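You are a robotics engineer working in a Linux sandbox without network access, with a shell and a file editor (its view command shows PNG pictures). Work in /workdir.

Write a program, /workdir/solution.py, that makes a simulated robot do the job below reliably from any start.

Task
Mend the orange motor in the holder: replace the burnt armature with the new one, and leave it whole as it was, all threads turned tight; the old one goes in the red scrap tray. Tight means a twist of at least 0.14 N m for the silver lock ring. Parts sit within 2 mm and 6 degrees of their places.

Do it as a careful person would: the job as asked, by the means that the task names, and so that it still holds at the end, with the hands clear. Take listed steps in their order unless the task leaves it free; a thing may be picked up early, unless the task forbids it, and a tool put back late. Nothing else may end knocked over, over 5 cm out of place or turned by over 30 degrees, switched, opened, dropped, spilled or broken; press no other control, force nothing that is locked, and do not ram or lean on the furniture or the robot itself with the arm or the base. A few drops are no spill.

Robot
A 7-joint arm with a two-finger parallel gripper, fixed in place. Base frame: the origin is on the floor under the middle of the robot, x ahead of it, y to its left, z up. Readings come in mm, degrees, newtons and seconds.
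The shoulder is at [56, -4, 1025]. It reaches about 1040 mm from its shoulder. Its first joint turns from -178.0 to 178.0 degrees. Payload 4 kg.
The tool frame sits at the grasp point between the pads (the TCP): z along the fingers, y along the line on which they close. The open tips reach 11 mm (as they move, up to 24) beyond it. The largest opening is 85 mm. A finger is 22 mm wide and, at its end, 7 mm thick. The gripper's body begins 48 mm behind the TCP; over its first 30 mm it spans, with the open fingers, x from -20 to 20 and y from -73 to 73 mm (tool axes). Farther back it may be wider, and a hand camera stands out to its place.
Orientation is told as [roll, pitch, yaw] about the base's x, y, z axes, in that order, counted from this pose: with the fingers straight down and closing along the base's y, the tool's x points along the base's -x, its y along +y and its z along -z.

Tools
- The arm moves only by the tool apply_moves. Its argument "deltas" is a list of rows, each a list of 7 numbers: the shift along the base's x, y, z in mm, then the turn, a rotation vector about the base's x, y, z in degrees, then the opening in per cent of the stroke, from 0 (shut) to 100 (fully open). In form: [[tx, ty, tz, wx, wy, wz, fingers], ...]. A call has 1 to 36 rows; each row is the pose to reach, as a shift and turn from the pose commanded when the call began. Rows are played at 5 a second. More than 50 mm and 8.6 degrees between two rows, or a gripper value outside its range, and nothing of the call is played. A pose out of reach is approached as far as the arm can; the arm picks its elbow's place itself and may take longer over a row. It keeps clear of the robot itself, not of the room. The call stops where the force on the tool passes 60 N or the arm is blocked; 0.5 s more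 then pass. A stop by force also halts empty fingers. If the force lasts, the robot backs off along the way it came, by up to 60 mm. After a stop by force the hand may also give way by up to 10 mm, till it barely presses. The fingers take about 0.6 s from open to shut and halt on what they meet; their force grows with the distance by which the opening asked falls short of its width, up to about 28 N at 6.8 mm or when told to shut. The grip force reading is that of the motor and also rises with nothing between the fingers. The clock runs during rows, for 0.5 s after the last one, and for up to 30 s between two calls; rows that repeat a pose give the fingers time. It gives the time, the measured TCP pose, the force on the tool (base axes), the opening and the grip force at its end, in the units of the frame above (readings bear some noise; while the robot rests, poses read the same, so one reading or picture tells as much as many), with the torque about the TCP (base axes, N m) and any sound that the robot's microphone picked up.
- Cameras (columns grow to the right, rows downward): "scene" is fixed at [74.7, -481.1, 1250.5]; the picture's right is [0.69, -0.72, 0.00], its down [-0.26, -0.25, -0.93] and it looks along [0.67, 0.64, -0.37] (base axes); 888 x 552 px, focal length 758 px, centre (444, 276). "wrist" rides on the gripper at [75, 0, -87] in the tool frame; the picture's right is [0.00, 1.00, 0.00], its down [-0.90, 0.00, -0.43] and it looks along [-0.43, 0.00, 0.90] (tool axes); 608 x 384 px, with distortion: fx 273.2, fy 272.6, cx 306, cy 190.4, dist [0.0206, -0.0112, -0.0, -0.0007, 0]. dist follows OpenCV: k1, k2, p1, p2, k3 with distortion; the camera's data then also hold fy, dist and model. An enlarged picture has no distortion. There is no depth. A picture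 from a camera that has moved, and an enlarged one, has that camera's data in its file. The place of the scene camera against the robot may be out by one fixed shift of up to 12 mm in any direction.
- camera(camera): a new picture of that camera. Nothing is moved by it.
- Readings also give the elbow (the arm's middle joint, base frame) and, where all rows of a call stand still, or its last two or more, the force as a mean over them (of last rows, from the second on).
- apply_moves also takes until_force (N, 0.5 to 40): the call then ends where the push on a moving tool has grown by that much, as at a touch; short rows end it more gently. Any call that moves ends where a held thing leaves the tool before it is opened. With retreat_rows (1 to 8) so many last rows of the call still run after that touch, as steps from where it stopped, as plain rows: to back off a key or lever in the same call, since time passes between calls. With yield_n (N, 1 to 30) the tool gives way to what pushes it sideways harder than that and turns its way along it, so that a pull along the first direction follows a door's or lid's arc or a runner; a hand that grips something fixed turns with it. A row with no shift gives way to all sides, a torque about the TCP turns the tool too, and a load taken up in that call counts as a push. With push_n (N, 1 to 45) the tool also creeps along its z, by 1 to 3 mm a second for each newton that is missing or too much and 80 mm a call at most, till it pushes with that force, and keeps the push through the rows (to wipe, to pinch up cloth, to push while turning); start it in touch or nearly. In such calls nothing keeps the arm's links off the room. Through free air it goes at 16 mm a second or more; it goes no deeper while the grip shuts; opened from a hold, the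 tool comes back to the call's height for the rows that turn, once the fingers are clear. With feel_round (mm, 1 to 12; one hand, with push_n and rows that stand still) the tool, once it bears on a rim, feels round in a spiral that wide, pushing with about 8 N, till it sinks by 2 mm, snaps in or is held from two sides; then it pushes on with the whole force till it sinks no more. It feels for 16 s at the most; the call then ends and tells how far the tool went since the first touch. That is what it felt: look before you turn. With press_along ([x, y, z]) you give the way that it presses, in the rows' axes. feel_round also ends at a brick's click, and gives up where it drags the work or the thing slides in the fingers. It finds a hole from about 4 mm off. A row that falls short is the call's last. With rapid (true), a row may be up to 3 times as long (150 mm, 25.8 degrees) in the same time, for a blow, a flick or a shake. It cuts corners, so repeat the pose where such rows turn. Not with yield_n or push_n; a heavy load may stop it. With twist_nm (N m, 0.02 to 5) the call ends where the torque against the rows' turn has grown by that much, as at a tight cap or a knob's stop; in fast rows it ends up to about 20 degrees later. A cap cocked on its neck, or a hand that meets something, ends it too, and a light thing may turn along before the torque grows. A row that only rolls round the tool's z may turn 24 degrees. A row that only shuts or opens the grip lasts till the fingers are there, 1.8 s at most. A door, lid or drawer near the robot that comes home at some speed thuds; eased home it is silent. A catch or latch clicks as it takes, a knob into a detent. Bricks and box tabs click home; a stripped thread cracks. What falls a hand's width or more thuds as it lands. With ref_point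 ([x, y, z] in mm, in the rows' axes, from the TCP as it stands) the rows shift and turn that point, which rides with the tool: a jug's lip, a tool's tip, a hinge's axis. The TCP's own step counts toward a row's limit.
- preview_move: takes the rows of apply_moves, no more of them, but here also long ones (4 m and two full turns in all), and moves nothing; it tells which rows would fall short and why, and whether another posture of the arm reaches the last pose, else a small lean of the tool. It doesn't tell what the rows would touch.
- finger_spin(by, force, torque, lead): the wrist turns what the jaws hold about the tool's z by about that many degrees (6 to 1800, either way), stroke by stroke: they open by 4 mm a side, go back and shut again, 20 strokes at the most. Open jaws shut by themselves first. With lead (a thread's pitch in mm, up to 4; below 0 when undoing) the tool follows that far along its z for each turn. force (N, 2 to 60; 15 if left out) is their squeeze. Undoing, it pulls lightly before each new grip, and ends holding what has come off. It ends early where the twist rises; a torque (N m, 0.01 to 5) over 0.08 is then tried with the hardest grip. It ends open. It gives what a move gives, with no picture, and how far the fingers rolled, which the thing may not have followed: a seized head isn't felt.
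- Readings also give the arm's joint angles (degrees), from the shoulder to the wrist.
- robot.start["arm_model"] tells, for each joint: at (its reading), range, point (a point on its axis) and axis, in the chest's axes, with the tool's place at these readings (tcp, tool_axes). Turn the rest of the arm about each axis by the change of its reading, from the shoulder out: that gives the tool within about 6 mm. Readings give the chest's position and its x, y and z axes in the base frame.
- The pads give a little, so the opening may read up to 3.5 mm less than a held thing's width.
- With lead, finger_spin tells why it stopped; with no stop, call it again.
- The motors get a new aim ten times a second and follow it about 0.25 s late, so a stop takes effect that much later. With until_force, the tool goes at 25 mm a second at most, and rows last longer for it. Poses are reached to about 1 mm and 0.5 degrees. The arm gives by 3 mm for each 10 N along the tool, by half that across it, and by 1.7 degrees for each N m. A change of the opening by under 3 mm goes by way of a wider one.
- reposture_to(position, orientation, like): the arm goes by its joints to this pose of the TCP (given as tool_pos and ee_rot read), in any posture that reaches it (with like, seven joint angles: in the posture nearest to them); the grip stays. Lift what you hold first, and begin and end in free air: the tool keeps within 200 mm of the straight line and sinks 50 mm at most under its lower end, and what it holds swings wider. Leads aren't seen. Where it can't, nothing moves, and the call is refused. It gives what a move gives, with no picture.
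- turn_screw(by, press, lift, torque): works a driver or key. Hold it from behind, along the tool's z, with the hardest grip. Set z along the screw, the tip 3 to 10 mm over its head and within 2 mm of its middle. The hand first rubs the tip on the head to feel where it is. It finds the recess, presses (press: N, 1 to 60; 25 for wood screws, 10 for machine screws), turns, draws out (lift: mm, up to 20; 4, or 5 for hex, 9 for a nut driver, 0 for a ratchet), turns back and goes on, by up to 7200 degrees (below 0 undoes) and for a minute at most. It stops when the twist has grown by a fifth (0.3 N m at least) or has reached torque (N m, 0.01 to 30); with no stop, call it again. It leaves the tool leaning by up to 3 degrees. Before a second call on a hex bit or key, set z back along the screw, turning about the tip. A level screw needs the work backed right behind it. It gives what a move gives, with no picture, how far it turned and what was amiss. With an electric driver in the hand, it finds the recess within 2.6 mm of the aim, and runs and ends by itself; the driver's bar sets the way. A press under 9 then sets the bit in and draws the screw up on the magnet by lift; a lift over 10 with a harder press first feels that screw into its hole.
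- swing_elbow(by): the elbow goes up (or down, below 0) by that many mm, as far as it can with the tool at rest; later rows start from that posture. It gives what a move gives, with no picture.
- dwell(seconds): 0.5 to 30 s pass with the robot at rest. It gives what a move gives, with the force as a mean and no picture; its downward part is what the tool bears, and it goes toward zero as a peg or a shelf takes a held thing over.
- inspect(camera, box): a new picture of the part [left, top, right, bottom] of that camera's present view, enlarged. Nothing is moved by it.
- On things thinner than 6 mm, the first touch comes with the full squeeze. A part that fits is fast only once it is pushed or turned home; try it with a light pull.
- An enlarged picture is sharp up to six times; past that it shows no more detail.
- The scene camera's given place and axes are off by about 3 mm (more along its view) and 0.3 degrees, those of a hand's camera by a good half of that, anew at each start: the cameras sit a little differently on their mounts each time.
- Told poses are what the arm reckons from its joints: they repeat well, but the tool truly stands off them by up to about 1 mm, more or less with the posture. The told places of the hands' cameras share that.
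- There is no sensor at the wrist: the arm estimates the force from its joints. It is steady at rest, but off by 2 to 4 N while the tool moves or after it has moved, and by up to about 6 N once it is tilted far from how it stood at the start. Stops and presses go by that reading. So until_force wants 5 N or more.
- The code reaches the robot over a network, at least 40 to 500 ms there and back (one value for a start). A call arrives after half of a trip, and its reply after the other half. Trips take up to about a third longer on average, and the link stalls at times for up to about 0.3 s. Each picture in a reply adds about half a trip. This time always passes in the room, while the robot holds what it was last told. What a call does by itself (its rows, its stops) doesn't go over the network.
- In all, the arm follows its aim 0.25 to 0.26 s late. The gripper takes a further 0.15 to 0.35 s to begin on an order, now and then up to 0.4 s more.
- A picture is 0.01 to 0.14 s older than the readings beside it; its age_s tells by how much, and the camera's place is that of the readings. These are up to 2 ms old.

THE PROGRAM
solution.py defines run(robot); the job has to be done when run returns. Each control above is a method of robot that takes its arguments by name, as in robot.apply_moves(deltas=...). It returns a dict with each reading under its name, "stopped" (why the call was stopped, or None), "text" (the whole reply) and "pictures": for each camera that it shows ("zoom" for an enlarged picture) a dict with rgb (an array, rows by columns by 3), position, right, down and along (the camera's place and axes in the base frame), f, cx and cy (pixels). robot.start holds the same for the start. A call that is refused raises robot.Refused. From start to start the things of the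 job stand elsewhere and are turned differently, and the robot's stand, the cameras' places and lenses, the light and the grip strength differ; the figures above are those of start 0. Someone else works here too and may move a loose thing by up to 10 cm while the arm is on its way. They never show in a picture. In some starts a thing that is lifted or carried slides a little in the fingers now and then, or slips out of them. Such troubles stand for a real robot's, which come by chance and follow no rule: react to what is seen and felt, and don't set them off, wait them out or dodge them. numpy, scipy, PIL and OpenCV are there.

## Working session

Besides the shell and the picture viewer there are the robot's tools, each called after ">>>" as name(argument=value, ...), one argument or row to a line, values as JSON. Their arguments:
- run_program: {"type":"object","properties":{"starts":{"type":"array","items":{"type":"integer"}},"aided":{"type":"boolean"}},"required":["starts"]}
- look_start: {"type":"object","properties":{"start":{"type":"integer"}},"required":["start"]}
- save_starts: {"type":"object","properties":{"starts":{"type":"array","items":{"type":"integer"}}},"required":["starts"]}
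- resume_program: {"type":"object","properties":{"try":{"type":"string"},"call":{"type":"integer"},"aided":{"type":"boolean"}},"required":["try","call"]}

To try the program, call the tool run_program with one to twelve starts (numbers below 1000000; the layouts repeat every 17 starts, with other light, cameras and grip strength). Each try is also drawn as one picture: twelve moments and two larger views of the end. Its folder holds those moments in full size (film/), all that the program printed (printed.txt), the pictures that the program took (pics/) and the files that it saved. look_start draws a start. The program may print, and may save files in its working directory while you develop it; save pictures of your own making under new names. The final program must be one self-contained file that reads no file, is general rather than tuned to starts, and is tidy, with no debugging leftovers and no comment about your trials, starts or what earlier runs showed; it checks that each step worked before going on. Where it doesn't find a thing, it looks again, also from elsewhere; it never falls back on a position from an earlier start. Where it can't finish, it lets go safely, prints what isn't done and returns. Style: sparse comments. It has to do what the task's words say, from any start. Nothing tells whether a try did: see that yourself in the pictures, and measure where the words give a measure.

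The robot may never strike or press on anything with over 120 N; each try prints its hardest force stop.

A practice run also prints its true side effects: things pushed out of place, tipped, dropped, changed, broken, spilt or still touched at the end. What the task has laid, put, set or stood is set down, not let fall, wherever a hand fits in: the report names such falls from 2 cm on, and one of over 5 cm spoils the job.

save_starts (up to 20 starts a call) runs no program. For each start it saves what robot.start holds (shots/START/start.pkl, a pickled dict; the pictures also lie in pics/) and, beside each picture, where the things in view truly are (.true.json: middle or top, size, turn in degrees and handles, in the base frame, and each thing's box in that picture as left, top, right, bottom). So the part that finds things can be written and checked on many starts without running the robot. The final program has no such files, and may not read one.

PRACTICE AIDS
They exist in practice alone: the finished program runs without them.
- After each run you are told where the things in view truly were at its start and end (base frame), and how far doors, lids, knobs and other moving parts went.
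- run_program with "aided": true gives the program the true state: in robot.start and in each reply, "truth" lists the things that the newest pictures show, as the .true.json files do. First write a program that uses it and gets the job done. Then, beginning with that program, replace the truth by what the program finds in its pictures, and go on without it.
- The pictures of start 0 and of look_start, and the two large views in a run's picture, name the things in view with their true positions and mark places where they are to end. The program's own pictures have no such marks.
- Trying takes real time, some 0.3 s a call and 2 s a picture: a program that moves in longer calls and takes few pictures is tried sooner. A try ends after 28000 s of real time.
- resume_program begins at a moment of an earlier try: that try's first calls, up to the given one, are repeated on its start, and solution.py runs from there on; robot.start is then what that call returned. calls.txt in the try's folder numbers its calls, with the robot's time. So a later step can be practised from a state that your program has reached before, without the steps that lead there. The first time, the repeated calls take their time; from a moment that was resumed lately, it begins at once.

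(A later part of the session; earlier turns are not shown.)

```bash
cd /workdir && cat dev/job.py
```

```text
class Job:
    def __init__(self, robot):
        self.robot, self.arm = robot, Arm(robot)
        self.mount, self.gains, self.bench = np.zeros(6), 1.0, USUAL_BENCH
        self.motor = self.map = self.tray = self.first_views = self.first_joints = None
        self.places = {}    # where parts stand on the bench
        self.held = self.foot = self.axis = None    # the part in the fingers, with its foot and axis in the tool frame
        self.plate_turn = self.plate_heading = None

    # Looking

    def look(self):
        return View(self.robot.camera(camera='wrist')['pictures']['wrist'], self.mount, self.gains)

    def zoom(self, point, span):
        v = EYE_AXES @ (self.arm.R.T @ (point - self.arm.pos) - EYE - self.mount[:3])
        lens = self.robot.start['pictures']['wrist']
        size = np.array(lens['rgb'].shape[1::-1], float)
        half = size / 2 * np.clip(lens['f'] * span / v[2] / size[1], 1 / 6, 1)
        middle = np.clip([lens['cx'], lens['cy']] + lens['f'] * v[:2] / v[2], half, size - half)
        box = [int(round(b)) for b in (*(middle - half), *(middle + half))]
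        return View(self.robot.inspect(camera='wrist', box=box)['pictures']['zoom'], self.mount, self.gains)

    def close_up(self, part, foot, axis=UP, margin=0.0):
        return self.zoom(foot + axis * 0.7 * part.height, margin + (56 if part in ROTORS else 2 * part.radius + 20))

    def overlook(self, xy, aside=0.0):
        """A picture straight down on the bench around xy, from above everything on it."""
        yaw = outward_yaw(xy)
        pos = at(xy + 130 * heading(yaw) + aside * heading(yaw + 90), self.bench + 292)
        self.travel(pos, yaw, 25.0, None if self.held else 85.0)
        return self.look()

    def find_motor(self):
        guesses = motor_guesses(View(self.robot.start['pictures']['scene']))[:3]
        for near in guesses + [SHOULDER[:2] + 620 * heading(a) for a in (0, -35, 35, -70, 70)]:
            first = self.overlook(near)
            seen = sorted((first.on_level(p, self.bench + 98) for p in bells_from_above(first)), key=lambda p: gap(p, near))
            for point in seen[:3]:
                # A drawing of the motor on the leaflet shifts differently between two views than the motor does.
                second = self.overlook(point[:2], 70.0)
                again = [second.on_level(p, self.bench + 98) for p in bells_from_above(second)]
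                match = [p for p in again if gap(p, point) < 3 + 0.03 * gap(first.eye, second.eye)]
                if match:
                    self.motor = (match[0][:2] + point[:2]) / 2
                    self.gains = WOOD / wood_colour(second, self.motor, self.bench)
                    return
        raise Trouble('the motor is not to be found')

    def survey(self):
        """Maps the bench anew and finds the tray and the new armature on it."""
        views = [self.overlook(self.motor, aside) for aside in (-20.0, 110.0)][::-1]
        self.map = BenchMap(views, self.motor, self.bench)
        if self.first_views is None:
            self.first_views, self.first_joints = views, self.arm.joints
        self.places.pop(NEW, None)
        spots = [xy for xy in copper_spots(views, self.motor, self.bench) if self.map.is_open(xy)]
        if spots and self.held is not NEW:
            self.places[NEW] = spots[0]
        self.note_places()
        if not self.held:
            self.arm.untwist(self.first_joints)
        self.tray = next(filter(None, (find_tray(v, self.motor, self.bench) for v in views)), None)
        return views

    def note_places(self, *disc):
        known = [(xy, self.footprint(part)[0][0] + 10) for part, xy in self.places.items()]
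        self.map.leave_out([(self.motor, 52.0)] + known + [disc] * bool(disc))

    def calibrate(self):
        """Finds the motor's axis, the bench's height and the camera's true place on the hand."""
        sightings, near = [], self.motor
        yaw = outward_yaw(self.motor)
        for turn, back, height in ((0, 0, 190), (0, 55, 150), (0, 0, 128), (0, -25, 150), (110, 0, 128), (180, 0, 160), (180, 0, 128)):
            pos = at(near + back * heading(yaw), self.bench + height)
            while not in_reach(pos, yaw, 0.0) and gap(pos, SHOULDER) > 500:
                pos += at(5 * heading(yaw), 0)
            self.travel(pos, yaw + turn, 0.0, 85.0)
            view = self.zoom(at(near, self.bench + BUSH_TOP), 50)
            bush = find_bush(view, near, self.bench + BUSH_TOP)
            if bush is not None:
                sightings.append((view.pic, view.axes @ (bush - view.eye)))
                near = bush[:2] if len(sightings) == 1 else near
        if len(sightings) < 5:
            raise Trouble("the motor's top is not to be seen clearly")
        bush, self.mount, _ = solve_mount(sightings)
        self.motor, self.bench = bush[:2], bush[2] - BUSH_TOP
        self.feel_bench()
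        bush, self.mount, miss = solve_mount(sightings, self.bench + BUSH_TOP)
        self.motor = bush[:2]
        if miss > 0.8:
            raise Trouble('the views of the motor do not agree')

    def feel_bench(self):
        for _ in range(3):
            xy, yaw, _ = self.free_spot(8.0, lambda yaw, lean: tip_reach(0) * UP, 0.0, 20.0)
            self.travel(at(xy, self.carry_height()), yaw, 0.0, 0.0)
            if self.spot_is_bare(xy):
                self.move(at(xy, self.bench + tip_reach(0) + 12))
                touched = self.arm.go(at(xy, self.bench + tip_reach(0) - 12), step=1.0, hold=0, until_force=5)
                felt = self.arm.pos[2] - tip_reach(0)
                if touched and abs(felt - self.bench) < 8:
                    self.bench = self.map.bench = felt
                    return
            self.survey()
        raise Trouble('no bare place on the bench to feel')

    def recognise(self, view, part, foot, reach, share):
        """The foot of the upright part, if the view shows it within reach of this one."""
        foot, match = fit_outline(view, part, foot, np.eye(3), reach)
        if match < share * part.clear:
            return None
        if part is PLATE:
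            line = tower_heading(view, foot)
            if line is None:
                return None
            self.plate_turn = line if self.plate_turn is None else self.plate_turn + wrap(line - self.plate_turn, 180)
        return foot

    def see_on_bench(self, part, foot, reach):
        return self.recognise(self.close_up(part, foot, margin=2 * reach - 8), part, foot, (reach, reach, 0), 0.68)

    def see_in_motor(self, part):
        """How far above its seat the part sits on the motor's axis; None if it is not there."""
        seat = at(self.motor, self.bench + part.seat)
        for back, height in ((0, 155 if part in ROTORS else 135), (20, 155)):
            yaw = outward_yaw(self.motor)
            self.travel(at(self.motor + back * heading(yaw), self.bench + height), yaw, 0.0, part.width + 16)
            foot = self.recognise(self.close_up(part, seat), part, seat + 3 * UP, (0.35, 0.35, 6), 0.72 if part in (BELL, *ROTORS) else 0.5)
            if foot is not None:
                return foot[2] - seat[2]
        return None

    def see_held(self):
        """Measures how the part now sits in the fingers; false if it is askew past telling."""
        arm, part = self.arm, self.held
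        foot, axis, across = arm.pos + arm.R @ self.foot, arm.R @ self.axis, arm.R[:, 1]
        view = self.close_up(part, foot, axis, margin=4 + 14 * (part in ROTORS))
        pads = foot + axis * (axis @ (arm.pos + arm.R[:, 2] * (tip_reach(arm.width) - 3) - foot))
        foot, axes, match = fit_held(view, part, foot, np.column_stack([np.cross(across, axis), across, axis]), pads)
        if match < 0.55 * part.clear:
            return False
        self.foot = arm.R.T @ (foot - arm.pos)
        if axes[:, 2] @ axis < np.cos(np.radians(2.5)):
            self.axis = arm.R.T @ axes[:, 2]
        return True

    def grip_depth(self):
        """How much of the held part's length lies between the pads."""
        top = 56.4 if self.held in ROTORS else self.held.height
        return top - self.axis @ (tip_reach(self.held.width) * UP - self.foot)

    # Getting about

    @staticmethod
    def footprint(part):
        return [(34.0, 21.0), (12.0, 80.0)] if part is NEW else [(part.radius, part.height)]

    def posts(self, leave_out=None):
        posts = [(self.motor, 48.0, 24.0), (self.motor, 27.0, 55.0), (self.motor, 22.0, 86.0), (self.motor, 15.0, 106.0)]
        return posts + [(xy, *size) for part, xy in self.places.items() if part is not leave_out for size in self.footprint(part)]

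    def hand_room(self, pos, yaw, lean, opening, leave_out=None):
        """How far the hand and forearm stay from everything, with the tool at these positions."""
        hand, R, pos = hand_outline(opening), posture(yaw, lean), np.asarray(pos)[..., None, :]
        points, wrist = pos + hand @ R.T, pos - WRIST_TO_TCP * R[:, 2]
        body = points[..., hand[:, 2] < -40, 2].min(-1) - self.bench
        forearm = self.map.leaflet_room(wrist + np.linspace(0, 0.45, 6)[:, None] * (SHOULDER + 250 * UP - wrist) - 40 * UP, 80).min(-1)
        return np.min([self.map.room(points, self.posts(leave_out)), 2 * body - 8, forearm], axis=0)

    def carry_height(self):
        if self.held is None:
            return self.bench + SHAFT_TOP + 50
        hangs = np.linalg.norm(self.foot) + self.held.radius * abs(self.axis[0])
        return self.bench + max(SHAFT_TOP + 40, (CAN_RIM + 14 if self.held in ROTORS else SHAFT_TOP + 16) + hangs)

    def move(self, pos, yaw=None, lean=None, **options):
        stopped = self.arm.go(pos, yaw, lean, **options)
        self.check_hold(stopped)
        if stopped and np.linalg.norm(self.arm.pos - pos) > 4:
            raise Trouble(f'the arm was stopped on its way ({stopped})')

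    def check_hold(self, stopped=''):
        if self.held and ('left the tool' in stopped or self.arm.width < 2.2):
            self.held = None
            raise Slipped

    def rise(self, step=12.0, **options):
        if self.arm.aim[2] < self.carry_height() - 1:
            self.move(at(self.arm.aim, self.carry_height()), step=step, hold=0, **options)

    def detour(self, goal, yaw, lean, opening):
        """A place to go by and turn at, where the straight way passes too near the leaflet."""
        arm, s = self.arm, np.linspace(0, 1, 24)
        turn = arm.turn_to(yaw, goal)
        hands = np.array([hand_outline(opening) @ posture(arm.yaw + turn * k, arm.lean + (lean - arm.lean) * k).T for k in s])

        def room(a, b, hand):
            return self.map.leaflet_room((a + (b - a) * s[:, None])[:, None] + hand).min()

        enough = min(18, room(arm.aim, arm.aim, hands[0]) - 3, room(goal, goal, hands[-1]) - 3)
        if room(arm.aim, goal, hands) >= enough:
            return None
        vias = [at((arm.aim + goal)[:2] / 2 + shift, max(self.carry_height(), min(arm.aim[2], goal[2]))) for shift in grid((200, 25.0), (200, 25.0))]
        vias = [v for v in vias if gap(v, SHOULDER) > 350 and in_reach(v, arm.yaw, lean) and in_reach(v, yaw, lean)]
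        return max(vias, default=None, key=lambda v: min(enough, room(arm.aim, v, hands[0]), room(v, v, hands), room(v, goal, hands[-1]))
                   - 0.01 * (gap(arm.aim, v) + gap(v, goal)))

    def travel(self, pos, yaw, lean=0.0, opening=None):
        """Up, across and down; big leans are taken up and left on the spot."""
        arm = self.arm
        level = np.clip(lean, -24, 30)
        if gap(arm.aim, pos) > 60 or abs(wrap(yaw - arm.yaw)) > 10 or arm.aim[2] < self.bench + SHAFT_TOP + 15:
            self.rise()
        if not -25 < arm.lean < 31:
            self.move(arm.aim, lean=np.clip(arm.lean, 0, 30), hold=0)
        over = at(pos, max(pos[2], min(self.carry_height(), arm.aim[2] + 1)))
        over = pos if over[2] < pos[2] + 8 else over
        step = 18.0 if self.held else 35.0
        via = self.detour(over, yaw, level, max(arm.width, opening or 0.0)) if self.map else None
        if via is not None:
            self.move(via, step=step, hold=0)
            self.move(via, yaw, level, hold=0)
        self.move(over, yaw, level, opening=opening, step=step, hold=3)
        if level != lean:
            arm.raise_elbow()
            self.move(over, lean=lean, hold=3)
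            arm.raise_elbow()
        if over[2] > pos[2]:
            self.move(pos, step=step / 2, hold=3)

    def best_reachable(self, options):
        """The best of these (merit, position, yaw, lean) options that the arm can take up."""
        for _, pos, yaw, lean in sorted(options, key=lambda o: -o[0])[:16]:
            if self.arm.can_reach(at(pos, self.carry_height()), pos, yaw, lean):
                return pos, yaw, lean
        return None

    def free_spot(self, radius, offset, wanted, opening):
        """The bare place near the motor with most room for a part and the hand, which leans as wanted if it can.

        offset gives the tool's position from that place for a yaw and a lean."""
        xy = grid((340, 10.0), (340, 10.0)) + self.motor
        reach = np.linalg.norm(xy - SHOULDER[:2], axis=1)
        xy = xy[(reach < 770) & (reach > 380) & (self.map.look_up(self.map.edge, xy) > radius + 30)]
        foot = np.column_stack([xy, np.full(len(xy), self.bench)])
        own = self.map.room(foot[:, None], self.posts()) - radius
        foot, own = foot[own > 6], own[own > 6]
        site = 0.1 * np.minimum(self.map.look_up(self.map.edge, foot), 110) - 0.05 * np.linalg.norm(foot[:, :2] - self.motor, axis=1)
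        for margin, lean in product((6.0, 1.5), [*np.linspace(wanted, 0, 1 + int(abs(wanted) / 6)), 6.0, 12.0]):
            options = []
            for turn in range(-150, 151, 15):
                yaw = outward_yaw(self.motor) + turn
                pos = foot + offset(yaw, lean)
                fit = np.flatnonzero(in_reach(pos, yaw, lean) & in_reach(pos * [1, 1, 0] + self.carry_height() * UP, yaw, lean))
                hand = self.hand_room(pos[fit], yaw, lean, opening)
                merit = np.minimum(np.minimum(own[fit], hand + 8), 28) + site[fit] - 0.03 * abs(turn) - 100 * (hand < margin)
                options += [(merit[k], pos[fit[k]], yaw, lean) for k in np.argsort(-merit)[:2] if hand[k] >= margin]
            best = self.best_reachable(options)
            if best:
                return (best[0] - offset(*best[1:]))[:2], *best[1:]
        raise Trouble('there is no room on the bench')

    def spot_is_bare(self, xy):
        view = self.look()
        plan = Plan(view, xy, self.bench, 24, 2.0)
        open_to_view = plan.seen & (plan.pixels[..., 1] < 150) & (np.linalg.norm(plan.xy - xy, axis=-1) < 24)
        wood = coloured(cv2.blur(plan.rgb, (2, 2)), 'wood', 0.7 * wood_colour(view, xy, self.bench)[1])
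        return np.sum(open_to_view & ~wood) < 20

    # Taking hold

    def grasp_pose(self, part, foot, yaw, lean):
        tips = foot + UP * (part.tips + 8 * np.sin(np.radians(abs(lean))))
< truncated lines 277-413 >
...          if self.lower_to(place, 6) < 7 + 5 * (tilt > 10):
                    if part in (PLATE, RING) and 50 < tilt < 112:
                        self.roll_over()
                    self.let_go()
                    foot = self.see_on_bench(part, place, 6) if tilt < 15 else None
                    if foot is not None:
                        self.places[part] = foot[:2]
                    return xy
            self.survey()
        raise Trouble(f'the {part.name} cannot be put down')

    def fitting_yaw(self, seat):
        yaw, lean = outward_yaw(self.motor), standing_lean(self.axis)
        if self.held is PLATE:
            yaw = self.arm.yaw + wrap(self.plate_heading - self.plate_turn)
            self.plate_turn = self.plate_heading
        elif abs(lean) > 25:
            poses = [(turn, self.rest_pose(seat, yaw + turn, lean)) for turn in range(-135, 136, 15)]
            others = [post for post in self.posts() if post[0] is not self.motor]
            best = self.best_reachable([(min(self.map.room(pos + hand_outline(25) @ posture(yaw + turn, lean).T, others), 25) - 0.05 * abs(turn),
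                                         pos, yaw + turn, lean) for turn, pos in poses if in_reach(pos, yaw + turn, lean)])
        return yaw

    def fit_in(self):
        part = self.held
        seat = at(self.motor, self.bench + part.seat + THREAD * (part is RING))
        yaw, lean = self.fitting_yaw(seat), standing_lean(self.axis)
        if yaw is None:
            return self.park()
        self.travel(at(self.rest_pose(seat, yaw, lean), self.carry_height()), yaw, lean)
        if not self.see_held() and part is not NEW:
            return self.park()
        start = self.bench + (CAN_RIM if part is NEW else SHAFT_TOP) + 4 - seat[2]
        for nudge in [(0, 0)] * 2 + [r * heading(yaw + a) for r in (0.9, 1.8, 3.0)[:2 + (part is NEW)] for a in (0, 180, 90, 270)]:
            place, lean = seat + at(nudge, 0), standing_lean(self.axis)
            self.move(self.rest_pose(place, yaw, lean) + start * UP, lean=lean, step=4.0, hold=3)
            high = self.lower_to(place, 4)
            if high > 1.5 and self.see_held():
                high = self.foot_height() - seat[2]
            if high < (4 if part is NEW else 1.8):
                return self.let_go()
            start = high + 3
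            self.move(self.arm.aim + 3 * UP, step=1.5, hold=0)
        self.rise(4.0)
        self.park()

    def scrap(self):
        """Lays the held armature down in the tray, leaning so that it tips over as its end touches."""
        for _ in range(3):
            if self.tray:
                yaw, lean, pos, under = self.choose_tray_pose()
                self.travel(at(pos, self.carry_height()), yaw, 0.0)
                view = self.look()
                if np.mean(coloured(view.sample(view.project(under)), 'red')) > 0.5:
                    self.move(at(pos, self.carry_height()), yaw, lean)
                    self.move(pos + 50 * UP, step=14.0)
                    self.check_hold(self.arm.go(pos, step=2.5, hold=0, until_force=6))
                    self.held = None
                    self.arm.jaws(24)
                    self.move(self.arm.aim + 25 * (UP - self.arm.aim_R[:, 2]), step=8.0, hold=0)
                    return
            self.survey()
        raise Trouble('the scrap tray is not to be found')

    def choose_tray_pose(self):
        middle, long_side = self.tray
        lean, options = 42.0 * (abs(standing_lean(self.axis)) < 45), []
        for k in range(4):
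            yaw = long_side + 90 * k
            pos = at(middle + 14 * heading(yaw), self.bench + TRAY_FLOOR + (18 if lean else 2)) - tip_reach(7.7) * posture(yaw, lean)[:, 2]
            off = abs(wrap(yaw - outward_yaw(middle)))
            if in_reach(at(pos, self.carry_height()), yaw, lean) and off < 135:
                options.append((min(self.hand_room(pos + 22 * UP, yaw, lean, 25), 20) + 6 * (k % 2 == 0) - 0.05 * off, yaw, lean, pos))
        if not options:
            raise Trouble('the scrap tray is out of reach')
        floor = [at(middle + a * heading(long_side) + b * heading(long_side + 90), self.bench + TRAY_FLOOR) for a, b in grid((40, 10), (30, 10))]
        return *max(options, key=lambda o: o[0])[1:], np.array(floor)

    def burnt_is_in_tray(self):
        views = self.survey()
        if not self.tray:
            return False
        plan = Plan(views[0], self.tray[0], self.bench + TRAY_FLOOR + 11, 90, 1.5)
        tray = coloured(plan.rgb, 'red')
        return tray.any() and np.sum(shrink(hull(tray), 3) & ~spread(tray, 1)) * plan.cell ** 2 > 200

    # Finding what has been moved or dropped

    def clues(self, part, views):
        """Places that look different than at first, the likeliest to be this part first."""
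        found = [(0.45, at(self.motor, self.bench + (42 if part in ROTORS else CAN_RIM - 8)))]
        plans = [Plan(View(v.pic, self.mount, self.gains), self.motor, self.bench + 6, 420, 1.0) for v in self.first_views + views]
        for view, plan in zip(views, plans[2:]):
            light = wood_colour(view, self.motor, self.bench)[1]
            own, known = coloured(plan.rgb, part.colour, light), cover(view, plan, self.posts()[2:], self.bench)
            new = plan.seen & (plan.pixels[..., 1] < ABOVE_FINGERS) & changed(plan, plans[0]) & changed(plan, plans[1])
            new &= (own | ~known & ~coloured(plan.rgb, 'wood', 0.6 * light))
            for _, box, mask in blobs(spread(shrink(new, 1), 3), 110):
                if max(box[2:4]) < 110:
                    size = box[4] / (3.2 * (part.radius + 3) ** 2)
                    merit = min(np.mean(own[mask & new]), 0.4) + 0.3 * min(size, 1 / size) - 0.45 * np.mean(known[mask])
                    found.append((merit, at(plan.place(box[:2] + box[2:4] / 2), self.bench)))
        return [place for _, place in sorted(found, key=lambda f: -f[0]) if self.map.look_up(self.map.edge, place) > 0]

    def hover_by(self, xy):
        """Brings the camera over a place on the bench; false if no way there is free."""
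        options = []
        for turn in range(-120, 121, 30):
            yaw = outward_yaw(xy) + turn
            for back, lean in ((40, 12.0), (90, 30.0)):
                pos = at(xy + back * heading(yaw), self.carry_height())
                room = self.hand_room(pos, yaw, lean, 40.0)
                if room > 6 and in_reach(pos, yaw, lean):
                    options.append((min(room, 20) - 0.05 * abs(turn) - 0.2 * lean, yaw, lean, pos))
        if options:
            _, yaw, lean, pos = max(options, key=lambda o: o[0])
            self.travel(pos, yaw, lean, 40.0)
        return bool(options)

    def examine(self, part, near):
        """The foot and axis of the part, if two close looks show it near this place."""
        arm, span = self.arm, 110 if part in ROTORS else 2 * part.radius + 50
        if not self.hover_by(near[:2]):
            return None
        on_motor = near[2] > self.bench + 30
        middle = near + UP * (45 if on_motor and part in ROTORS else 10)
        first = self.zoom(middle, span)
        sides = [arm.aim + at(45 * heading(arm.yaw + a), 0) for a in (-90, 90, 0)]
        self.move(max(sides, key=lambda pos: min(self.hand_room(pos, arm.yaw, arm.lean, 40.0), 20) * in_reach(pos, arm.yaw, arm.lean)))
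        found = identify([first, self.zoom(middle, span)], part, near, 20, on_motor)
        # The bare rim of the can looks much like the ring.
        return None if found and part is RING and gap(found[0], self.motor) < 2.5 and abs(found[1][2]) > 0.99 else found

    def search(self, part):
        """Looks over the bench from more and more places, and closely at each likely thing."""
        examined = []
        for outward, asides in ((0, ()), (150, (120.0, -20.0)), (30, (260.0, 400.0))):
            centre = self.motor - outward * heading(outward_yaw(self.motor))
            views = [self.overlook(centre, aside) for aside in asides] or self.survey()
            xy = self.places.pop(NEW, None) if part is NEW else None
            if xy is not None and self.hover_by(xy):
                foot = self.see_on_bench(NEW, at(xy, self.bench + BLOCK_FOOT), 12)
                if foot is not None:
                    return foot, UP
            most = len(examined) + 5
            for place in self.clues(part, views):
                if len(examined) < most and all(np.linalg.norm(place - other) > 15 for other in examined):
                    examined.append(place)
                    found = self.examine(part, place)
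                    if found:
                        return found
        raise Trouble(f'the {part.name} is not to be found')

    def recover(self, part, near=None):
        """Finds a part that was moved or dropped and stands it up; a lying armature is taken up instead."""
        tried = []
        self.places.pop(part, None)
        for _ in range(2 * TRIES):
            foot, axis = near is not None and self.examine(part, at(near, self.bench)) or self.search(part)
            level = self.bench + BLOCK_FOOT * (part is NEW)
            standing = self.see_on_bench(part, at(foot, level), 4) if axis[2] > 0.96 and abs(foot[2] - level) < 5 else None
            if standing is not None:
                self.places[part] = standing[:2]
                return self.note_places()
            self.note_places((foot + axis * part.height / 2)[:2], max(part.radius, part.height / 2) + 5)
            self.take_fallen(part, foot, axis, tried)
            if self.held in ROTORS:
                return
            near = self.park() if self.held else foot[:2]
            if part in self.places:
                return self.note_places()
        raise Trouble(f'the {part.name} cannot be stood up again')

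    # The steps

    def over_ring(self, rise):
        self.travel(at(self.motor, self.bench + 135), outward_yaw(self.motor), 0.0, RING.width + 20)
        self.move(at(self.motor, self.bench + RING.seat + rise - 2.5 + tip_reach(RING.width)), step=6.0, hold=3)

    def undo_ring(self):
        if self.see_in_motor(RING) is None:
            raise Trouble('the lock ring is not to be seen')
        self.over_ring(0.0)
        for _ in range(7):
            if 'come off' in self.arm.spin(by=-1800, force=40, lead=-1.0):
                self.arm.grip, self.held = 0.0, RING
                self.foot, self.axis = UP * (tip_reach(RING.width) - 2), -UP
                try:
                    if self.arm.width > RING.width - 2 and self.see_held() and self.grip_depth() > 7:
                        return self.move(at(self.motor, self.carry_height()), lean=0.0, step=4.0)
                    self.lower_to(at(self.motor, self.bench + RING.seat + THREAD), 4)
                except Slipped:
                    return
                self.let_go()
                self.over_ring(THREAD)
        raise Trouble('the lock ring does not come off')

    def remove(self, part):
        for _ in range(TRIES):
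            try:
                if not self.held:
                    rise = self.see_in_motor(part)
                    if rise is None:
                        return self.recover(part)
                    if part is PLATE and self.plate_heading is None:
                        self.plate_heading = self.plate_turn
                    self.take_from_motor(part, rise)
                if self.held:
                    near = self.park()
                    return None if part in self.places else self.recover(part, near)
            except Slipped:
                pass
        raise Trouble(f'the {part.name} cannot be taken off')

    def discard(self):
        self.survey()
        for _ in range(TRIES):
            try:
                rise = self.see_in_motor(BURNT)
                if rise is None:
                    self.recover(BURNT)
                else:
                    self.take_from_motor(BURNT, rise)
                if not self.held:
                    continue
                self.scrap()
            except Slipped:
                pass
            if self.burnt_is_in_tray():
                return
        raise Trouble('the burnt armature does not get into the tray')

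    def install(self, part):
        rise = None
        for _ in range(2 * TRIES):
            try:
                if rise is not None:
                    self.take_from_motor(part, rise)
                else:
                    if part not in self.places:
                        self.recover(part)
                    if not self.held:
                        self.take_from_bench(part)
                    if not self.held:
                        continue
                if self.held:
                    self.fit_in()
            except Slipped:
                pass
            rise = None if part in self.places else self.see_in_motor(part)
            if rise is not None and rise < 2.2 + 1.2 * THREAD * (part is RING):
                return
        raise Trouble(f'the {part.name} cannot be fitted')

    def tighten_ring(self):
        self.over_ring(1.5)
        stops = 0
        for _ in range(8):
            stopped = self.arm.spin(by=1800 if stops == 0 else 60, force=40, torque=0.3, lead=1.0)
            stops += 'torque' in stopped
            if stops > 1 and 'torque' in stopped and abs(self.arm.r['fingers rolled']) < 15:
                break
            if stops:
                self.move(at(self.motor, self.bench + RING.seat - 2 + tip_reach(RING.width)), lean=0.0, opening=RING.width + 20, step=2.0)
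        self.arm.grip = 80.0
        self.rise(6.0)
        rise = self.see_in_motor(RING)
        if not stops or rise is None or rise > 2.2:
            raise Trouble('the lock ring does not turn tight')

    def mend(self, todo):
        """Works through the steps, striking each off the list as it is done."""
        self.find_motor()
        self.survey()
        self.calibrate()
        while todo:
            _, step = todo[0]
            step()
            todo.pop(0)
        self.overlook(self.motor)

    def steps(self):
        return ([('undo the lock ring', self.undo_ring)]
                + [(f'take off the {p.name}', partial(self.remove, p)) for p in (RING, BELL, SPACER, PLATE)]
                + [('put the burnt armature in the tray', self.discard)]
                + [(f'fit the {p.name}', partial(self.install, p)) for p in (NEW, PLATE, SPACER, BELL, RING)]
                + [('tighten the lock ring', self.tighten_ring)])

    def back_off(self):
        """Sets down whatever is held, on the bench, and lifts the hand clear."""
        arm = self.arm
        if self.held:
            try:
                self.park()
            except (Trouble, Slipped):
                pass
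        if self.held:
            arm.go(at(arm.aim, self.bench + 15), step=4.0, hold=0, until_force=6)
            arm.jaws(arm.width + 14)
        arm.go(at(arm.aim, max(arm.aim[2], self.bench + 170)), step=10.0)
```

```bash
cd /workdir && sed -n 272,416p dev/job.py
```

```text
    # Taking hold

    def grasp_pose(self, part, foot, yaw, lean):
        tips = foot + UP * (part.tips + 8 * np.sin(np.radians(abs(lean))))
        return tips - tip_reach(part.width) * posture(yaw, lean)[:, 2]

    def choose_grasp(self, part, foot):
        """The yaw and lean, within reach, with the most room round the hand."""
        options = []
        for yaw in (self.plate_turn - 90, self.plate_turn + 90) if part is PLATE else outward_yaw(foot) + np.arange(-150, 151, 15):
            leans = [lean for lean in (0, 6, -6, 12, -12, 18, -18, 24, -24)
                     if in_reach(at(self.grasp_pose(part, foot, yaw, lean), self.bench + (168 if part is NEW else 156)), yaw, lean)]
            if leans:
                room = self.hand_room(self.grasp_pose(part, foot, yaw, leans[0]), yaw, leans[0], part.width + 16, part)
                options.append((min(room, 14) - 0.4 * abs(leans[0]) - 0.02 * abs(wrap(yaw - outward_yaw(foot))), yaw, leans[0]))
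        if not options:
            raise Trouble(f'the {part.name} is out of reach')
        return max(options)[1:]

    def close_on(self, part, foot, axis=UP, goal=None, widest=0.0):
        arm = self.arm
        goal = self.grasp_pose(part, foot, arm.yaw, arm.lean) if goal is None else goal
        opening = arm.width
        arm.go(goal, step=3.0, hold=3, until_force=8)
        if np.linalg.norm(arm.pos - goal) > 1.8:
            return False
        arm.jaws(0)
        if not part.width - 1.2 < arm.width < max(part.width, widest) + 1.2:
            arm.jaws(opening)
            return False
        self.held = part
        self.foot, self.axis = arm.R.T @ (foot - arm.pos) * [1, 0, 1], arm.R.T @ axis * [1, 0, 1]
        self.axis /= np.linalg.norm(self.axis)
        return True

    def take_from_motor(self, part, rise):
        foot = at(self.motor, self.bench + part.seat + rise * (rise > 2))
        yaw = outward_yaw(self.motor)
        if part is PLATE:
            yaw += wrap(self.plate_turn - 90 - yaw, 180)
        self.move(at(self.motor, self.arm.aim[2]), yaw, hold=0)
        self.move(self.grasp_pose(part, foot, 0, 0) + 8 * UP, step=8.0)
        if self.close_on(part, foot):
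            self.rise(5.0, until_force=25)

    def take_from_bench(self, part):
        foot = at(self.places[part], self.bench + BLOCK_FOOT * (part is NEW))
        yaw, lean = self.choose_grasp(part, foot)
        self.travel(at(self.grasp_pose(part, foot, yaw, lean), self.carry_height()), yaw, lean, part.width + 16)
        foot = self.see_on_bench(part, foot, 12)
        if foot is not None:
            self.move(self.grasp_pose(part, foot, yaw, lean) + UP * (part.height - part.tips + 14), step=15.0, hold=3)
            foot = self.see_on_bench(part, foot, 5)
        if foot is None:
            del self.places[part]
            return
        self.places[part] = foot[:2]
        if part is PLATE:
            yaw += wrap(self.plate_turn - 90 - yaw, 180)
        self.move(at(self.grasp_pose(part, foot, yaw, lean), self.arm.aim[2] - 4), yaw)
        if self.close_on(part, foot):
            del self.places[part]
            self.move(self.arm.aim + 20 * UP, step=4.0, hold=0)
        else:
            self.survey()

    def take_fallen(self, part, foot, axis, tried):
        """Grips a fallen part across its axis, leaning so that the hand can stand it up again."""
        width = part.width if part in ROTORS else 2 * part.radius
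        ends = [(foot, axis)] + [(foot + axis * part.height, -axis)] * (part is SPACER)
        yaws = outward_yaw(foot) + np.arange(-150, 151, 30) if abs(axis[2]) > 0.96 else bearing(axis) + np.array([0, 180])
        leans = {NEW: (-40, 92), BURNT: (-180, 180)}.get(part, LEANS)
        options = []
        for (foot, axis), yaw, lean in product(ends, yaws, (-47, -36, -24, -12, 0, 12, 24, 40, 55)):
            yaw = outward_yaw(foot) + np.clip(wrap(yaw - outward_yaw(foot)), -168, 168)
            pos, hold = side_grip(part, foot, axis, yaw, lean, width)
            wanted = standing_lean(posture(yaw, lean).T @ axis)
            room = self.hand_room(pos, yaw, lean, width + 12, part)
            merit = (2 * hold + 2 * min(room, 8) + 8 * min(room - 2, 0)
                     - 0.6 * min(abs(wanted - np.clip(wanted, *leans)), 60 if axis[2] > -0.6 else 180) - 0.15 * abs(wanted) * (part is NEW)
                     - 0.1 * abs(lean) - 0.03 * abs(wrap(yaw - outward_yaw(foot))) - 15 * sum(abs(wrap(yaw - y)) + abs(lean - n) < 20 for y, n in tried))
            if in_reach(pos, yaw, lean) and in_reach(at(pos, self.carry_height()), yaw, lean):
                options.append((merit, pos, yaw, lean))
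        best = self.best_reachable(options)
        if best is None:
            raise Trouble(f'the {part.name} lies out of reach')
        pos, yaw, lean = best
        foot, axis = min(ends, key=lambda end: abs(standing_lean(posture(yaw, lean).T @ end[1]) - 15))
        self.travel(at(pos, max(pos[2] + 40, self.carry_height())), yaw, lean, width + 12)
        if self.close_on(part, foot, axis, pos, width):
            self.move(self.arm.aim + 30 * UP, step=4.0, hold=0, until_force=25)
        else:
            tried.append((yaw, lean))

    # Putting down

    def rest_pose(self, place, yaw, lean):
        """The tool's position that has the held part's middle over this place and its lowest point on it."""
        foot, axis = posture(yaw, lean) @ self.foot, posture(yaw, lean) @ self.axis
        return place - at(foot + axis * self.held.height / 2, self.held.lowest(foot, axis))

    def foot_height(self):
        return self.held.lowest(self.arm.pos + self.arm.R @ self.foot, self.arm.R @ self.axis)

    def lower_to(self, place, slack):
        """Lowers the held part till it touches; gives how far above this place it then is."""
        goal = self.rest_pose(place, self.arm.yaw, self.arm.lean)
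        self.check_hold(self.arm.go(goal - slack * UP, step=1.5, hold=0, until_force=6))
        return self.foot_height() - place[2]

    def roll_over(self):
        """With a flat part's rim on the bench, draws the hand round that point so that the part turns in the fingers toward its foot."""
        arm, radius = self.arm, self.held.radius
        axis = arm.R @ self.axis
        away, first = -at(heading(bearing(axis)), 0), np.arcsin(axis[2])
        arm.jaws(arm.width - 1.5)
        arc = [radius * (away * (np.sin(a) - np.sin(first)) + UP * (np.cos(a) - np.cos(first))) for a in np.linspace(first, 0.7, 16)]
        arm.play([(arm.aim + shift - 1.5 * UP, arm.aim_R) for shift in arc])

    def let_go(self):
        part, self.held = self.held, None
        self.arm.jaws(self.arm.width + 14)
        self.move(self.arm.aim + UP * (part.height - part.tips + 12), step=6.0, hold=3)

    def park(self):
        """Sets the held part down on a bare place, as upright as the hand can lean; gives that place."""
        part = self.held
        for _ in range(3):
            wanted = resting_lean(part, self.axis)
            size = part.height / 2 if part in ROTORS else part.radius + 8 * (abs(wanted) > 25)
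            xy, yaw, lean = self.free_spot(size, partial(self.rest_pose, np.zeros(3)), wanted, self.arm.width + 18)
            place, turn = at(xy, self.bench), wrap(yaw - self.arm.yaw)
            self.travel(at(self.rest_pose(place, yaw, lean), self.carry_height()), yaw, lean)
            if part is PLATE:
                self.plate_turn += turn
            if self.spot_is_bare(xy):
                self.see_held()
                lean += np.clip(resting_lean(part, self.axis) - wanted, -12, 12)
                tilt = abs(standing_lean(self.axis) - lean)
                self.check_hold(self.arm.go(self.rest_pose(place, yaw, lean) + 16 * UP, lean=lean, step=14.0, until_force=15))
                if self.lower_to(place, 6) < 7 + 5 * (tilt > 10):
                    if part in (PLATE, RING) and 50 < tilt < 112:
                        self.roll_over()
                    self.let_go()
```

```bash
cd /workdir && cat dev/head.py dev/arm.py dev/bench.py dev/run.py
```

```text
"""Replaces the armature of the brushed motor in the holder."""
from dataclasses import dataclass
from functools import cache, partial
from itertools import product

import cv2
import numpy as np
from scipy.ndimage import gaussian_filter1d
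from scipy.optimize import least_squares, minimize
from scipy.spatial.transform import Rotation as Rot

UP = np.array([0.0, 0.0, 1.0])
DOWN = np.diag([-1.0, 1.0, -1.0])
SHOULDER = np.array([56.0, -4.0, 1025.0])
WRIST_TO_TCP, WRIST_NEAREST, WRIST_FARTHEST = 309.5, 360.0, 726.0
LEANS = (-50.0, 62.0)  # how far the hand can lean down by the bench
EYE = np.array([75.0, 0.0, -87.0])
EYE_AXES = np.array([[0.0, 1.0, 0.0], [-0.9026, 0.0, -0.4304], [-0.4304, 0.0, 0.9026]])
ABOVE_FINGERS = 225  # rows of the hand camera's picture that open fingers leave free
USUAL_BENCH = 760.0
WOOD = np.array([170.0, 140.0, 105.0])

# Heights above the bench, in mm.
CAN_RIM, BUSH_TOP, SHAFT_TOP, BLOCK_FOOT, TRAY_FLOOR, TRAY_RIM = 80.0, 102.5, 105.3, 6.0, 4.0, 24.0
THREAD = 3.2  # the lock ring's travel
TRIES = 4


class Trouble(Exception):
    pass


class Slipped(Exception):
    def __str__(self):
        return 'a part slipped out of the fingers'


def wrap(a, period=360.0):
    return (a + period / 2) % period - period / 2


def at(xy, z):
    return np.array([xy[0], xy[1], z], float)


def heading(degrees):
    return np.array([np.cos(np.radians(degrees)), np.sin(np.radians(degrees))])


def bearing(v):
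    return np.degrees(np.arctan2(v[1], v[0]))


def gap(a, b):
    return float(np.hypot(a[0] - b[0], a[1] - b[1]))


def outward_yaw(xy):
    """The yaw that puts the hand's camera on the side away from the robot."""
    return bearing(np.asarray(xy[:2]) - SHOULDER[:2]) + 180


def posture(yaw, lean=0.0):
    """Tool axes for a yaw; a positive lean swings the fingers toward the camera's side."""
    return Rot.from_euler('z', yaw, degrees=True).as_matrix() @ DOWN @ Rot.from_euler('y', lean, degrees=True).as_matrix()


def tip_reach(opening):
    """How far the finger tips stand beyond the TCP."""
    return np.sqrt(57.14 ** 2 - (opening / 2 - 4.93) ** 2) - 33.0


def in_reach(pos, yaw, lean):
    span = np.linalg.norm(pos - WRIST_TO_TCP * posture(yaw, lean)[:, 2] - SHOULDER, axis=-1)
    return (span > WRIST_NEAREST) & (span < WRIST_FARTHEST)


def hand_outline(opening):
    """Points on the outside of the hand, its camera and the wrist, in the tool frame."""
    t, h = tip_reach(opening), opening / 2
    side = [(11, h, t), (11, h + 8, t), (11, h + 14, t - 6), (11, h + 15, t - 36), (15, h + 30, t - 45),
            (18, h + 33, t - 58), (20, 25, -48), (20, 72, -72), (38, 25, -75), (60, 20, -110)]
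    side += [(x, y, z) for x, y in ((47, 15), (33, 33), (15, 47)) for z in range(-130, -360, -25)]
    points = [(sx * x, sy * y, z) for x, y, z in side for sx in (-1, 0, 1) for sy in (-1, 1)]
    return np.array(points + [(x, y, z) for x, z in ((55, -90), (75, -83), (96, -76), (106, -98)) for y in (-23, 0, 23)], float)


class Arm:
    """Absolute moves on top of the robot's relative rows."""

    def __init__(self, robot):
        self.robot = robot
        self.read(robot.start)
        self.grip = min(100.0, self.width / 0.85)
        self.forget_aim()

    def read(self, reply):
        self.r = reply
        self.pos = np.array(reply['tool_pos'], float)
        self.R = Rot.from_euler('xyz', reply['ee_rot'], degrees=True).as_matrix() @ DOWN
        self.width = reply['width']
        self.joints = np.array(reply['joint angles'], float)
        return reply['stopped'] or ''

    def forget_aim(self):
        self.aim, self.aim_R, self.samples = self.pos.copy(), self.R.copy(), 1

    @property
    def yaw(self):
        return np.degrees(np.arctan2(-self.aim_R[0, 1], self.aim_R[1, 1]))

    @property
    def lean(self):
        return np.degrees(np.arctan2(self.aim_R[2, 0], -self.aim_R[2, 2]))

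    def rows(self, poses):
        rows, last = [], np.zeros(3)
        for pos, R in poses:
            turn = Rot.from_matrix(R @ self.aim_R.T).as_rotvec(degrees=True)
            last = turn * (1 - 360 / np.linalg.norm(turn)) if np.linalg.norm(turn - last) > 180 else turn
            rows.append([*map(float, pos - self.aim), *map(float, last), float(self.grip)])
        return rows

    def play(self, poses, settled=False, **options):
        """Plays (position, axes) rows and keeps track of the commanded pose; gives why it stopped."""
        stopped = self.read(self.robot.apply_moves(deltas=self.rows(poses), **options))
        way = poses[-1][0] - self.aim
        if "row's line" in stopped and np.linalg.norm(way) > 1 and np.allclose(poses[-1][1], self.aim_R, atol=0.02):
            self.aim = self.aim + way * (way @ (self.pos - self.aim)) / (way @ way)
        elif stopped and 'out of reach' not in stopped or 'push_n' in options:
            self.forget_aim()
        else:
            self.aim, self.aim_R = poses[-1][0].copy(), poses[-1][1].copy()
            if settled and not stopped:
                # The joints stick a little, so the commanded pose is averaged from many readings.
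                self.samples = 1 if np.linalg.norm(self.pos - self.aim) > 2.5 else min(self.samples + 1, 8)
                self.aim += (self.pos - self.aim) / self.samples
                self.aim_R = Rot.from_rotvec(Rot.from_matrix(self.R @ self.aim_R.T).as_rotvec() / self.samples).as_matrix() @ self.aim_R
        return stopped

    def turn_to(self, yaw, pos):
        """The turn about the vertical to this yaw that leaves the last joint nearest its middle."""
        swing = wrap(outward_yaw(pos) - outward_yaw(self.pos))
        d = wrap(yaw - self.yaw)
        return min((d - 360, d, d + 360), key=lambda t: abs(self.joints[6] + t - swing))

    def path(self, pos, yaw, lean, step, most_turn):
        lean = self.lean if lean is None else lean
        turn = 0.0 if yaw is None else self.turn_to(yaw, pos)
        rest = Rot.from_matrix(posture(self.yaw, lean).T @ self.aim_R).as_rotvec()
        angle = abs(turn) + np.degrees(np.linalg.norm(rest))
        n = int(max(1, np.ceil(np.linalg.norm(pos - self.aim) / step), np.ceil(angle / most_turn)))
        return [(self.aim + (pos - self.aim) * k / n, posture(self.yaw + turn * k / n, lean) @ Rot.from_rotvec(rest * (1 - k / n)).as_matrix())
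                for k in range(1, n + 1)], angle

    def can_reach(self, over, pos, yaw, lean):
        poses, _ = self.path(over, yaw, lean, 80.0, 20.0)
        return 'every row is in reach' in self.robot.preview_move(deltas=self.rows(poses + [(pos, poses[-1][1])]))['text']

    def go(self, pos, yaw=None, lean=None, opening=None, step=30.0, hold=2, **options):
        if opening is not None:
            self.grip = float(np.clip(opening / 0.85, 0, 100))
        poses, angle = self.path(pos, yaw, lean, step, 7.5)
        n, batch = len(poses), 22 if angle > 165 else 36 - hold
        for k in range(0, n, batch):
            last = k + batch >= n
            stopped = self.play(poses[k:k + batch] + poses[-1:] * (hold * last), last and hold > 0, **options)
            if stopped:
                break
        return stopped

    def jaws(self, opening):
        self.grip = float(np.clip(opening / 0.85, 0, 100))
        return self.play([(self.aim, self.aim_R)] * 3)

    def raise_elbow(self):
        self.read(self.robot.swing_elbow(by=300))

    def untwist(self, joints):
        """Goes back to the posture with these joint angles, where big leans have led the arm away from it."""
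        if np.abs(self.joints - joints).max() > 50:
            self.read(self.robot.reposture_to(position=self.r['tool_pos'], orientation=self.r['ee_rot'], like=joints.tolist()))
            self.forget_aim()

    def spin(self, **options):
        stopped = self.read(self.robot.finger_spin(**options))
        self.forget_aim()
        return stopped


def motor_guesses(view):
    """Places where the scene picture shows a bell-sized blue patch, those with orange under them first."""
    found = []
    for centre, box, _ in blobs(coloured(view.rgb, 'blue'), 12):
        p = view.on_level(centre, USUAL_BENCH + 93)
        size = box[2] * view.depth(p) / view.K[0, 0] / 30
        if view.depth(p) > 200 and 300 < gap(p, SHOULDER) < 850 and 0.5 < size < 2:
            front = bearing(view.eye - p)
            can = [at(p[:2] + 17.5 * heading(front + a), USUAL_BENCH + h) for a in range(-70, 71, 10) for h in range(56, 72, 3)]
            r, b = hues(view.sample(view.project(can)))
            found.append((2 * min(np.mean(r - b > 0.9), 0.3) - abs(np.log(size)), p[:2]))
    return [xy for score, xy in sorted(found, key=lambda f: -f[0])]


def bells_from_above(view):
    """Pixels of the round, bell-sized blue patches."""
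    out = []
    for centre, box, mask in blobs(spread(coloured(view.rgb, 'blue'), 1), 60):
        size = box[2:4] * view.depth(view.on_level(centre, USUAL_BENCH + 98)) / view.K[0, 0]
        if np.all((size > 24) & (size < 48)):
            out.append(box[:2] + (box[2:4] - 1) / 2)
    return out


def wood_colour(view, centre, z):
    plan = Plan(view, centre, z, 200, 4.0)
    rgb = plan.rgb[plan.seen & (plan.pixels[..., 1] < ABOVE_FINGERS)]
    r, b = hues(rgb)
    rgb = rgb[(r > 0.02) & (r < 0.4) & (b < -0.08) & (b > -0.55)]
    if len(rgb) < 200:
        raise Trouble('the bench top is not to be seen')
    return np.median(rgb[rgb[:, 1] > np.percentile(rgb[:, 1], 30)], axis=0)


def find_tray(view, centre, bench):
    """The middle of the red tray and the heading of its long side."""
    plan = Plan(view, centre, bench + TRAY_RIM, 450, 1.5)
    for _, _, mask in blobs(shrink(spread(coloured(plan.rgb, 'red') & plan.seen, 2), 2), 2500):
        middle, (a, b), angle = cv2.minAreaRect(np.argwhere(shrink(mask, 2))[:, ::-1].astype(np.float32))
        long, short = (max(a, b) + 5) * plan.cell, (min(a, b) + 5) * plan.cell
        if abs(long - 135) < 16 and abs(short - 100) < 16:
            return plan.place(middle), angle + 90 * (b > a)
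    return None


def bare(rgb, light):
    """Cells of a plan that show plain wood, away from any sharp edge."""
    shade = np.log(cv2.GaussianBlur(rgb[..., 1], (0, 0), 1.0) + 5)
    return coloured(rgb, 'wood', light) & (np.hypot(*np.gradient(shade)) < 0.05)


def cover(view, plan, posts, bench):
    """The cells of a plan that these (xy, radius, height) posts hide from the view."""
    mask = np.zeros(plan.seen.shape, np.uint8)
    for xy, radius, height in posts:
        rims = [at(xy + (radius + 4) * heading(a), bench + h) for a in range(0, 360, 20) for h in (0, height + 4)]
        cells = (view.on_level(view.project(rims), plan.z)[:, :2] - plan.origin) / plan.cell
        cv2.fillConvexPoly(mask, cv2.convexHull(np.round(cells).astype(np.int32)), 1)
    return mask > 0


def copper_spots(views, centre, bench):
    """Places where both views show an armature's worth of copper at the height of one standing in its block."""
    plans = [Plan(v, centre, bench + BLOCK_FOOT + 45, 300, 1.5) for v in views]
    both = np.all([spread(coloured(p.rgb, 'copper') & p.seen, 1) for p in plans], axis=0)
    found = [(box[4], plans[0].place(c)) for c, box, _ in blobs(both, 30) if max(box[2:4]) * plans[0].cell < 40]
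    return [xy for size, xy in sorted(found, key=lambda f: -f[0]) if gap(xy, centre) > 45]


class BenchMap:
    """How far each place on the bench is from clutter, and from the tall leaflet."""

    def __init__(self, views, centre, bench):
        self.bench = bench
        plans = [Plan(v, centre, bench, 420, 2.0) for v in views]
        self.plan = plans[0]
        wood, white = False, True
        for view, p in zip(views, plans):
            seen, light = p.seen & (p.pixels[..., 1] < ABOVE_FINGERS), wood_colour(view, centre, bench)[1]
            rgb = cv2.blur(p.rgb, (2, 2))
            wood = wood | bare(rgb, light) & seen
            white = white & (coloured(rgb, 'pale', light) | ~seen)
        self.top = spread(hull(max(blobs(shrink(wood, 2)), key=lambda b: b[1][4])[2]), 3)
        self.wood = wood & self.top
        tall = np.zeros(wood.shape, bool)
        for _, _, mask in blobs(shrink(white & ~wood & self.top & self.plan.seen, 2), 1000):
            tall |= hull(mask)
        self.tall, self.edge = self.distances(spread(tall, 2)), self.distances(~self.top)
        self.leave_out([])

    def leave_out(self, known):
        """Takes the (xy, radius) discs of known things out of the clutter."""
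        clutter = self.top & ~self.wood
        for xy, radius in known:
            clutter &= np.linalg.norm(self.plan.xy - xy, axis=-1) > radius
        self.clutter = self.distances(spread(shrink(clutter, 1), 1))

    def distances(self, mask):
        outside, inside = (cv2.distanceTransform(m.astype(np.uint8), cv2.DIST_L2, 5).clip(0, 500) for m in (~mask, mask))
        return (outside - inside) * self.plan.cell

    def look_up(self, table, xy):
        k = np.clip(np.round((np.asarray(xy)[..., :2] - self.plan.origin) / self.plan.cell).astype(int), 0, len(table) - 1)
        return table[k[..., 1], k[..., 0]]

    def is_open(self, xy):
        return self.look_up(self.edge, xy) > 5 and self.look_up(self.tall, xy) > 5

    def leaflet_room(self, points, radius=0.0):
        return np.maximum(self.look_up(self.tall, points) - radius, points[..., 2] - self.bench - 275)

    def room(self, points, posts):
        """The least distance of these points from all that stands on the bench; posts are (xy, radius, height)."""
        height = points[..., 2] - self.bench
        room = np.minimum(np.maximum(self.look_up(self.clutter, points), height - 28), self.leaflet_room(points))
        for xy, radius, top in posts:
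            room = np.minimum(room, np.maximum(np.linalg.norm(points[..., :2] - xy, axis=-1) - radius, height - top))
        return room.min(-1)


def run(robot):
    job = Job(robot)
    todo = job.steps()
    try:
        job.mend(todo)
    except (Trouble, Slipped, robot.Refused) as trouble:
        print(f'Stopped: {trouble}. Not done: {", ".join(name for name, _ in todo) or "nothing"}.')
        job.back_off()
```

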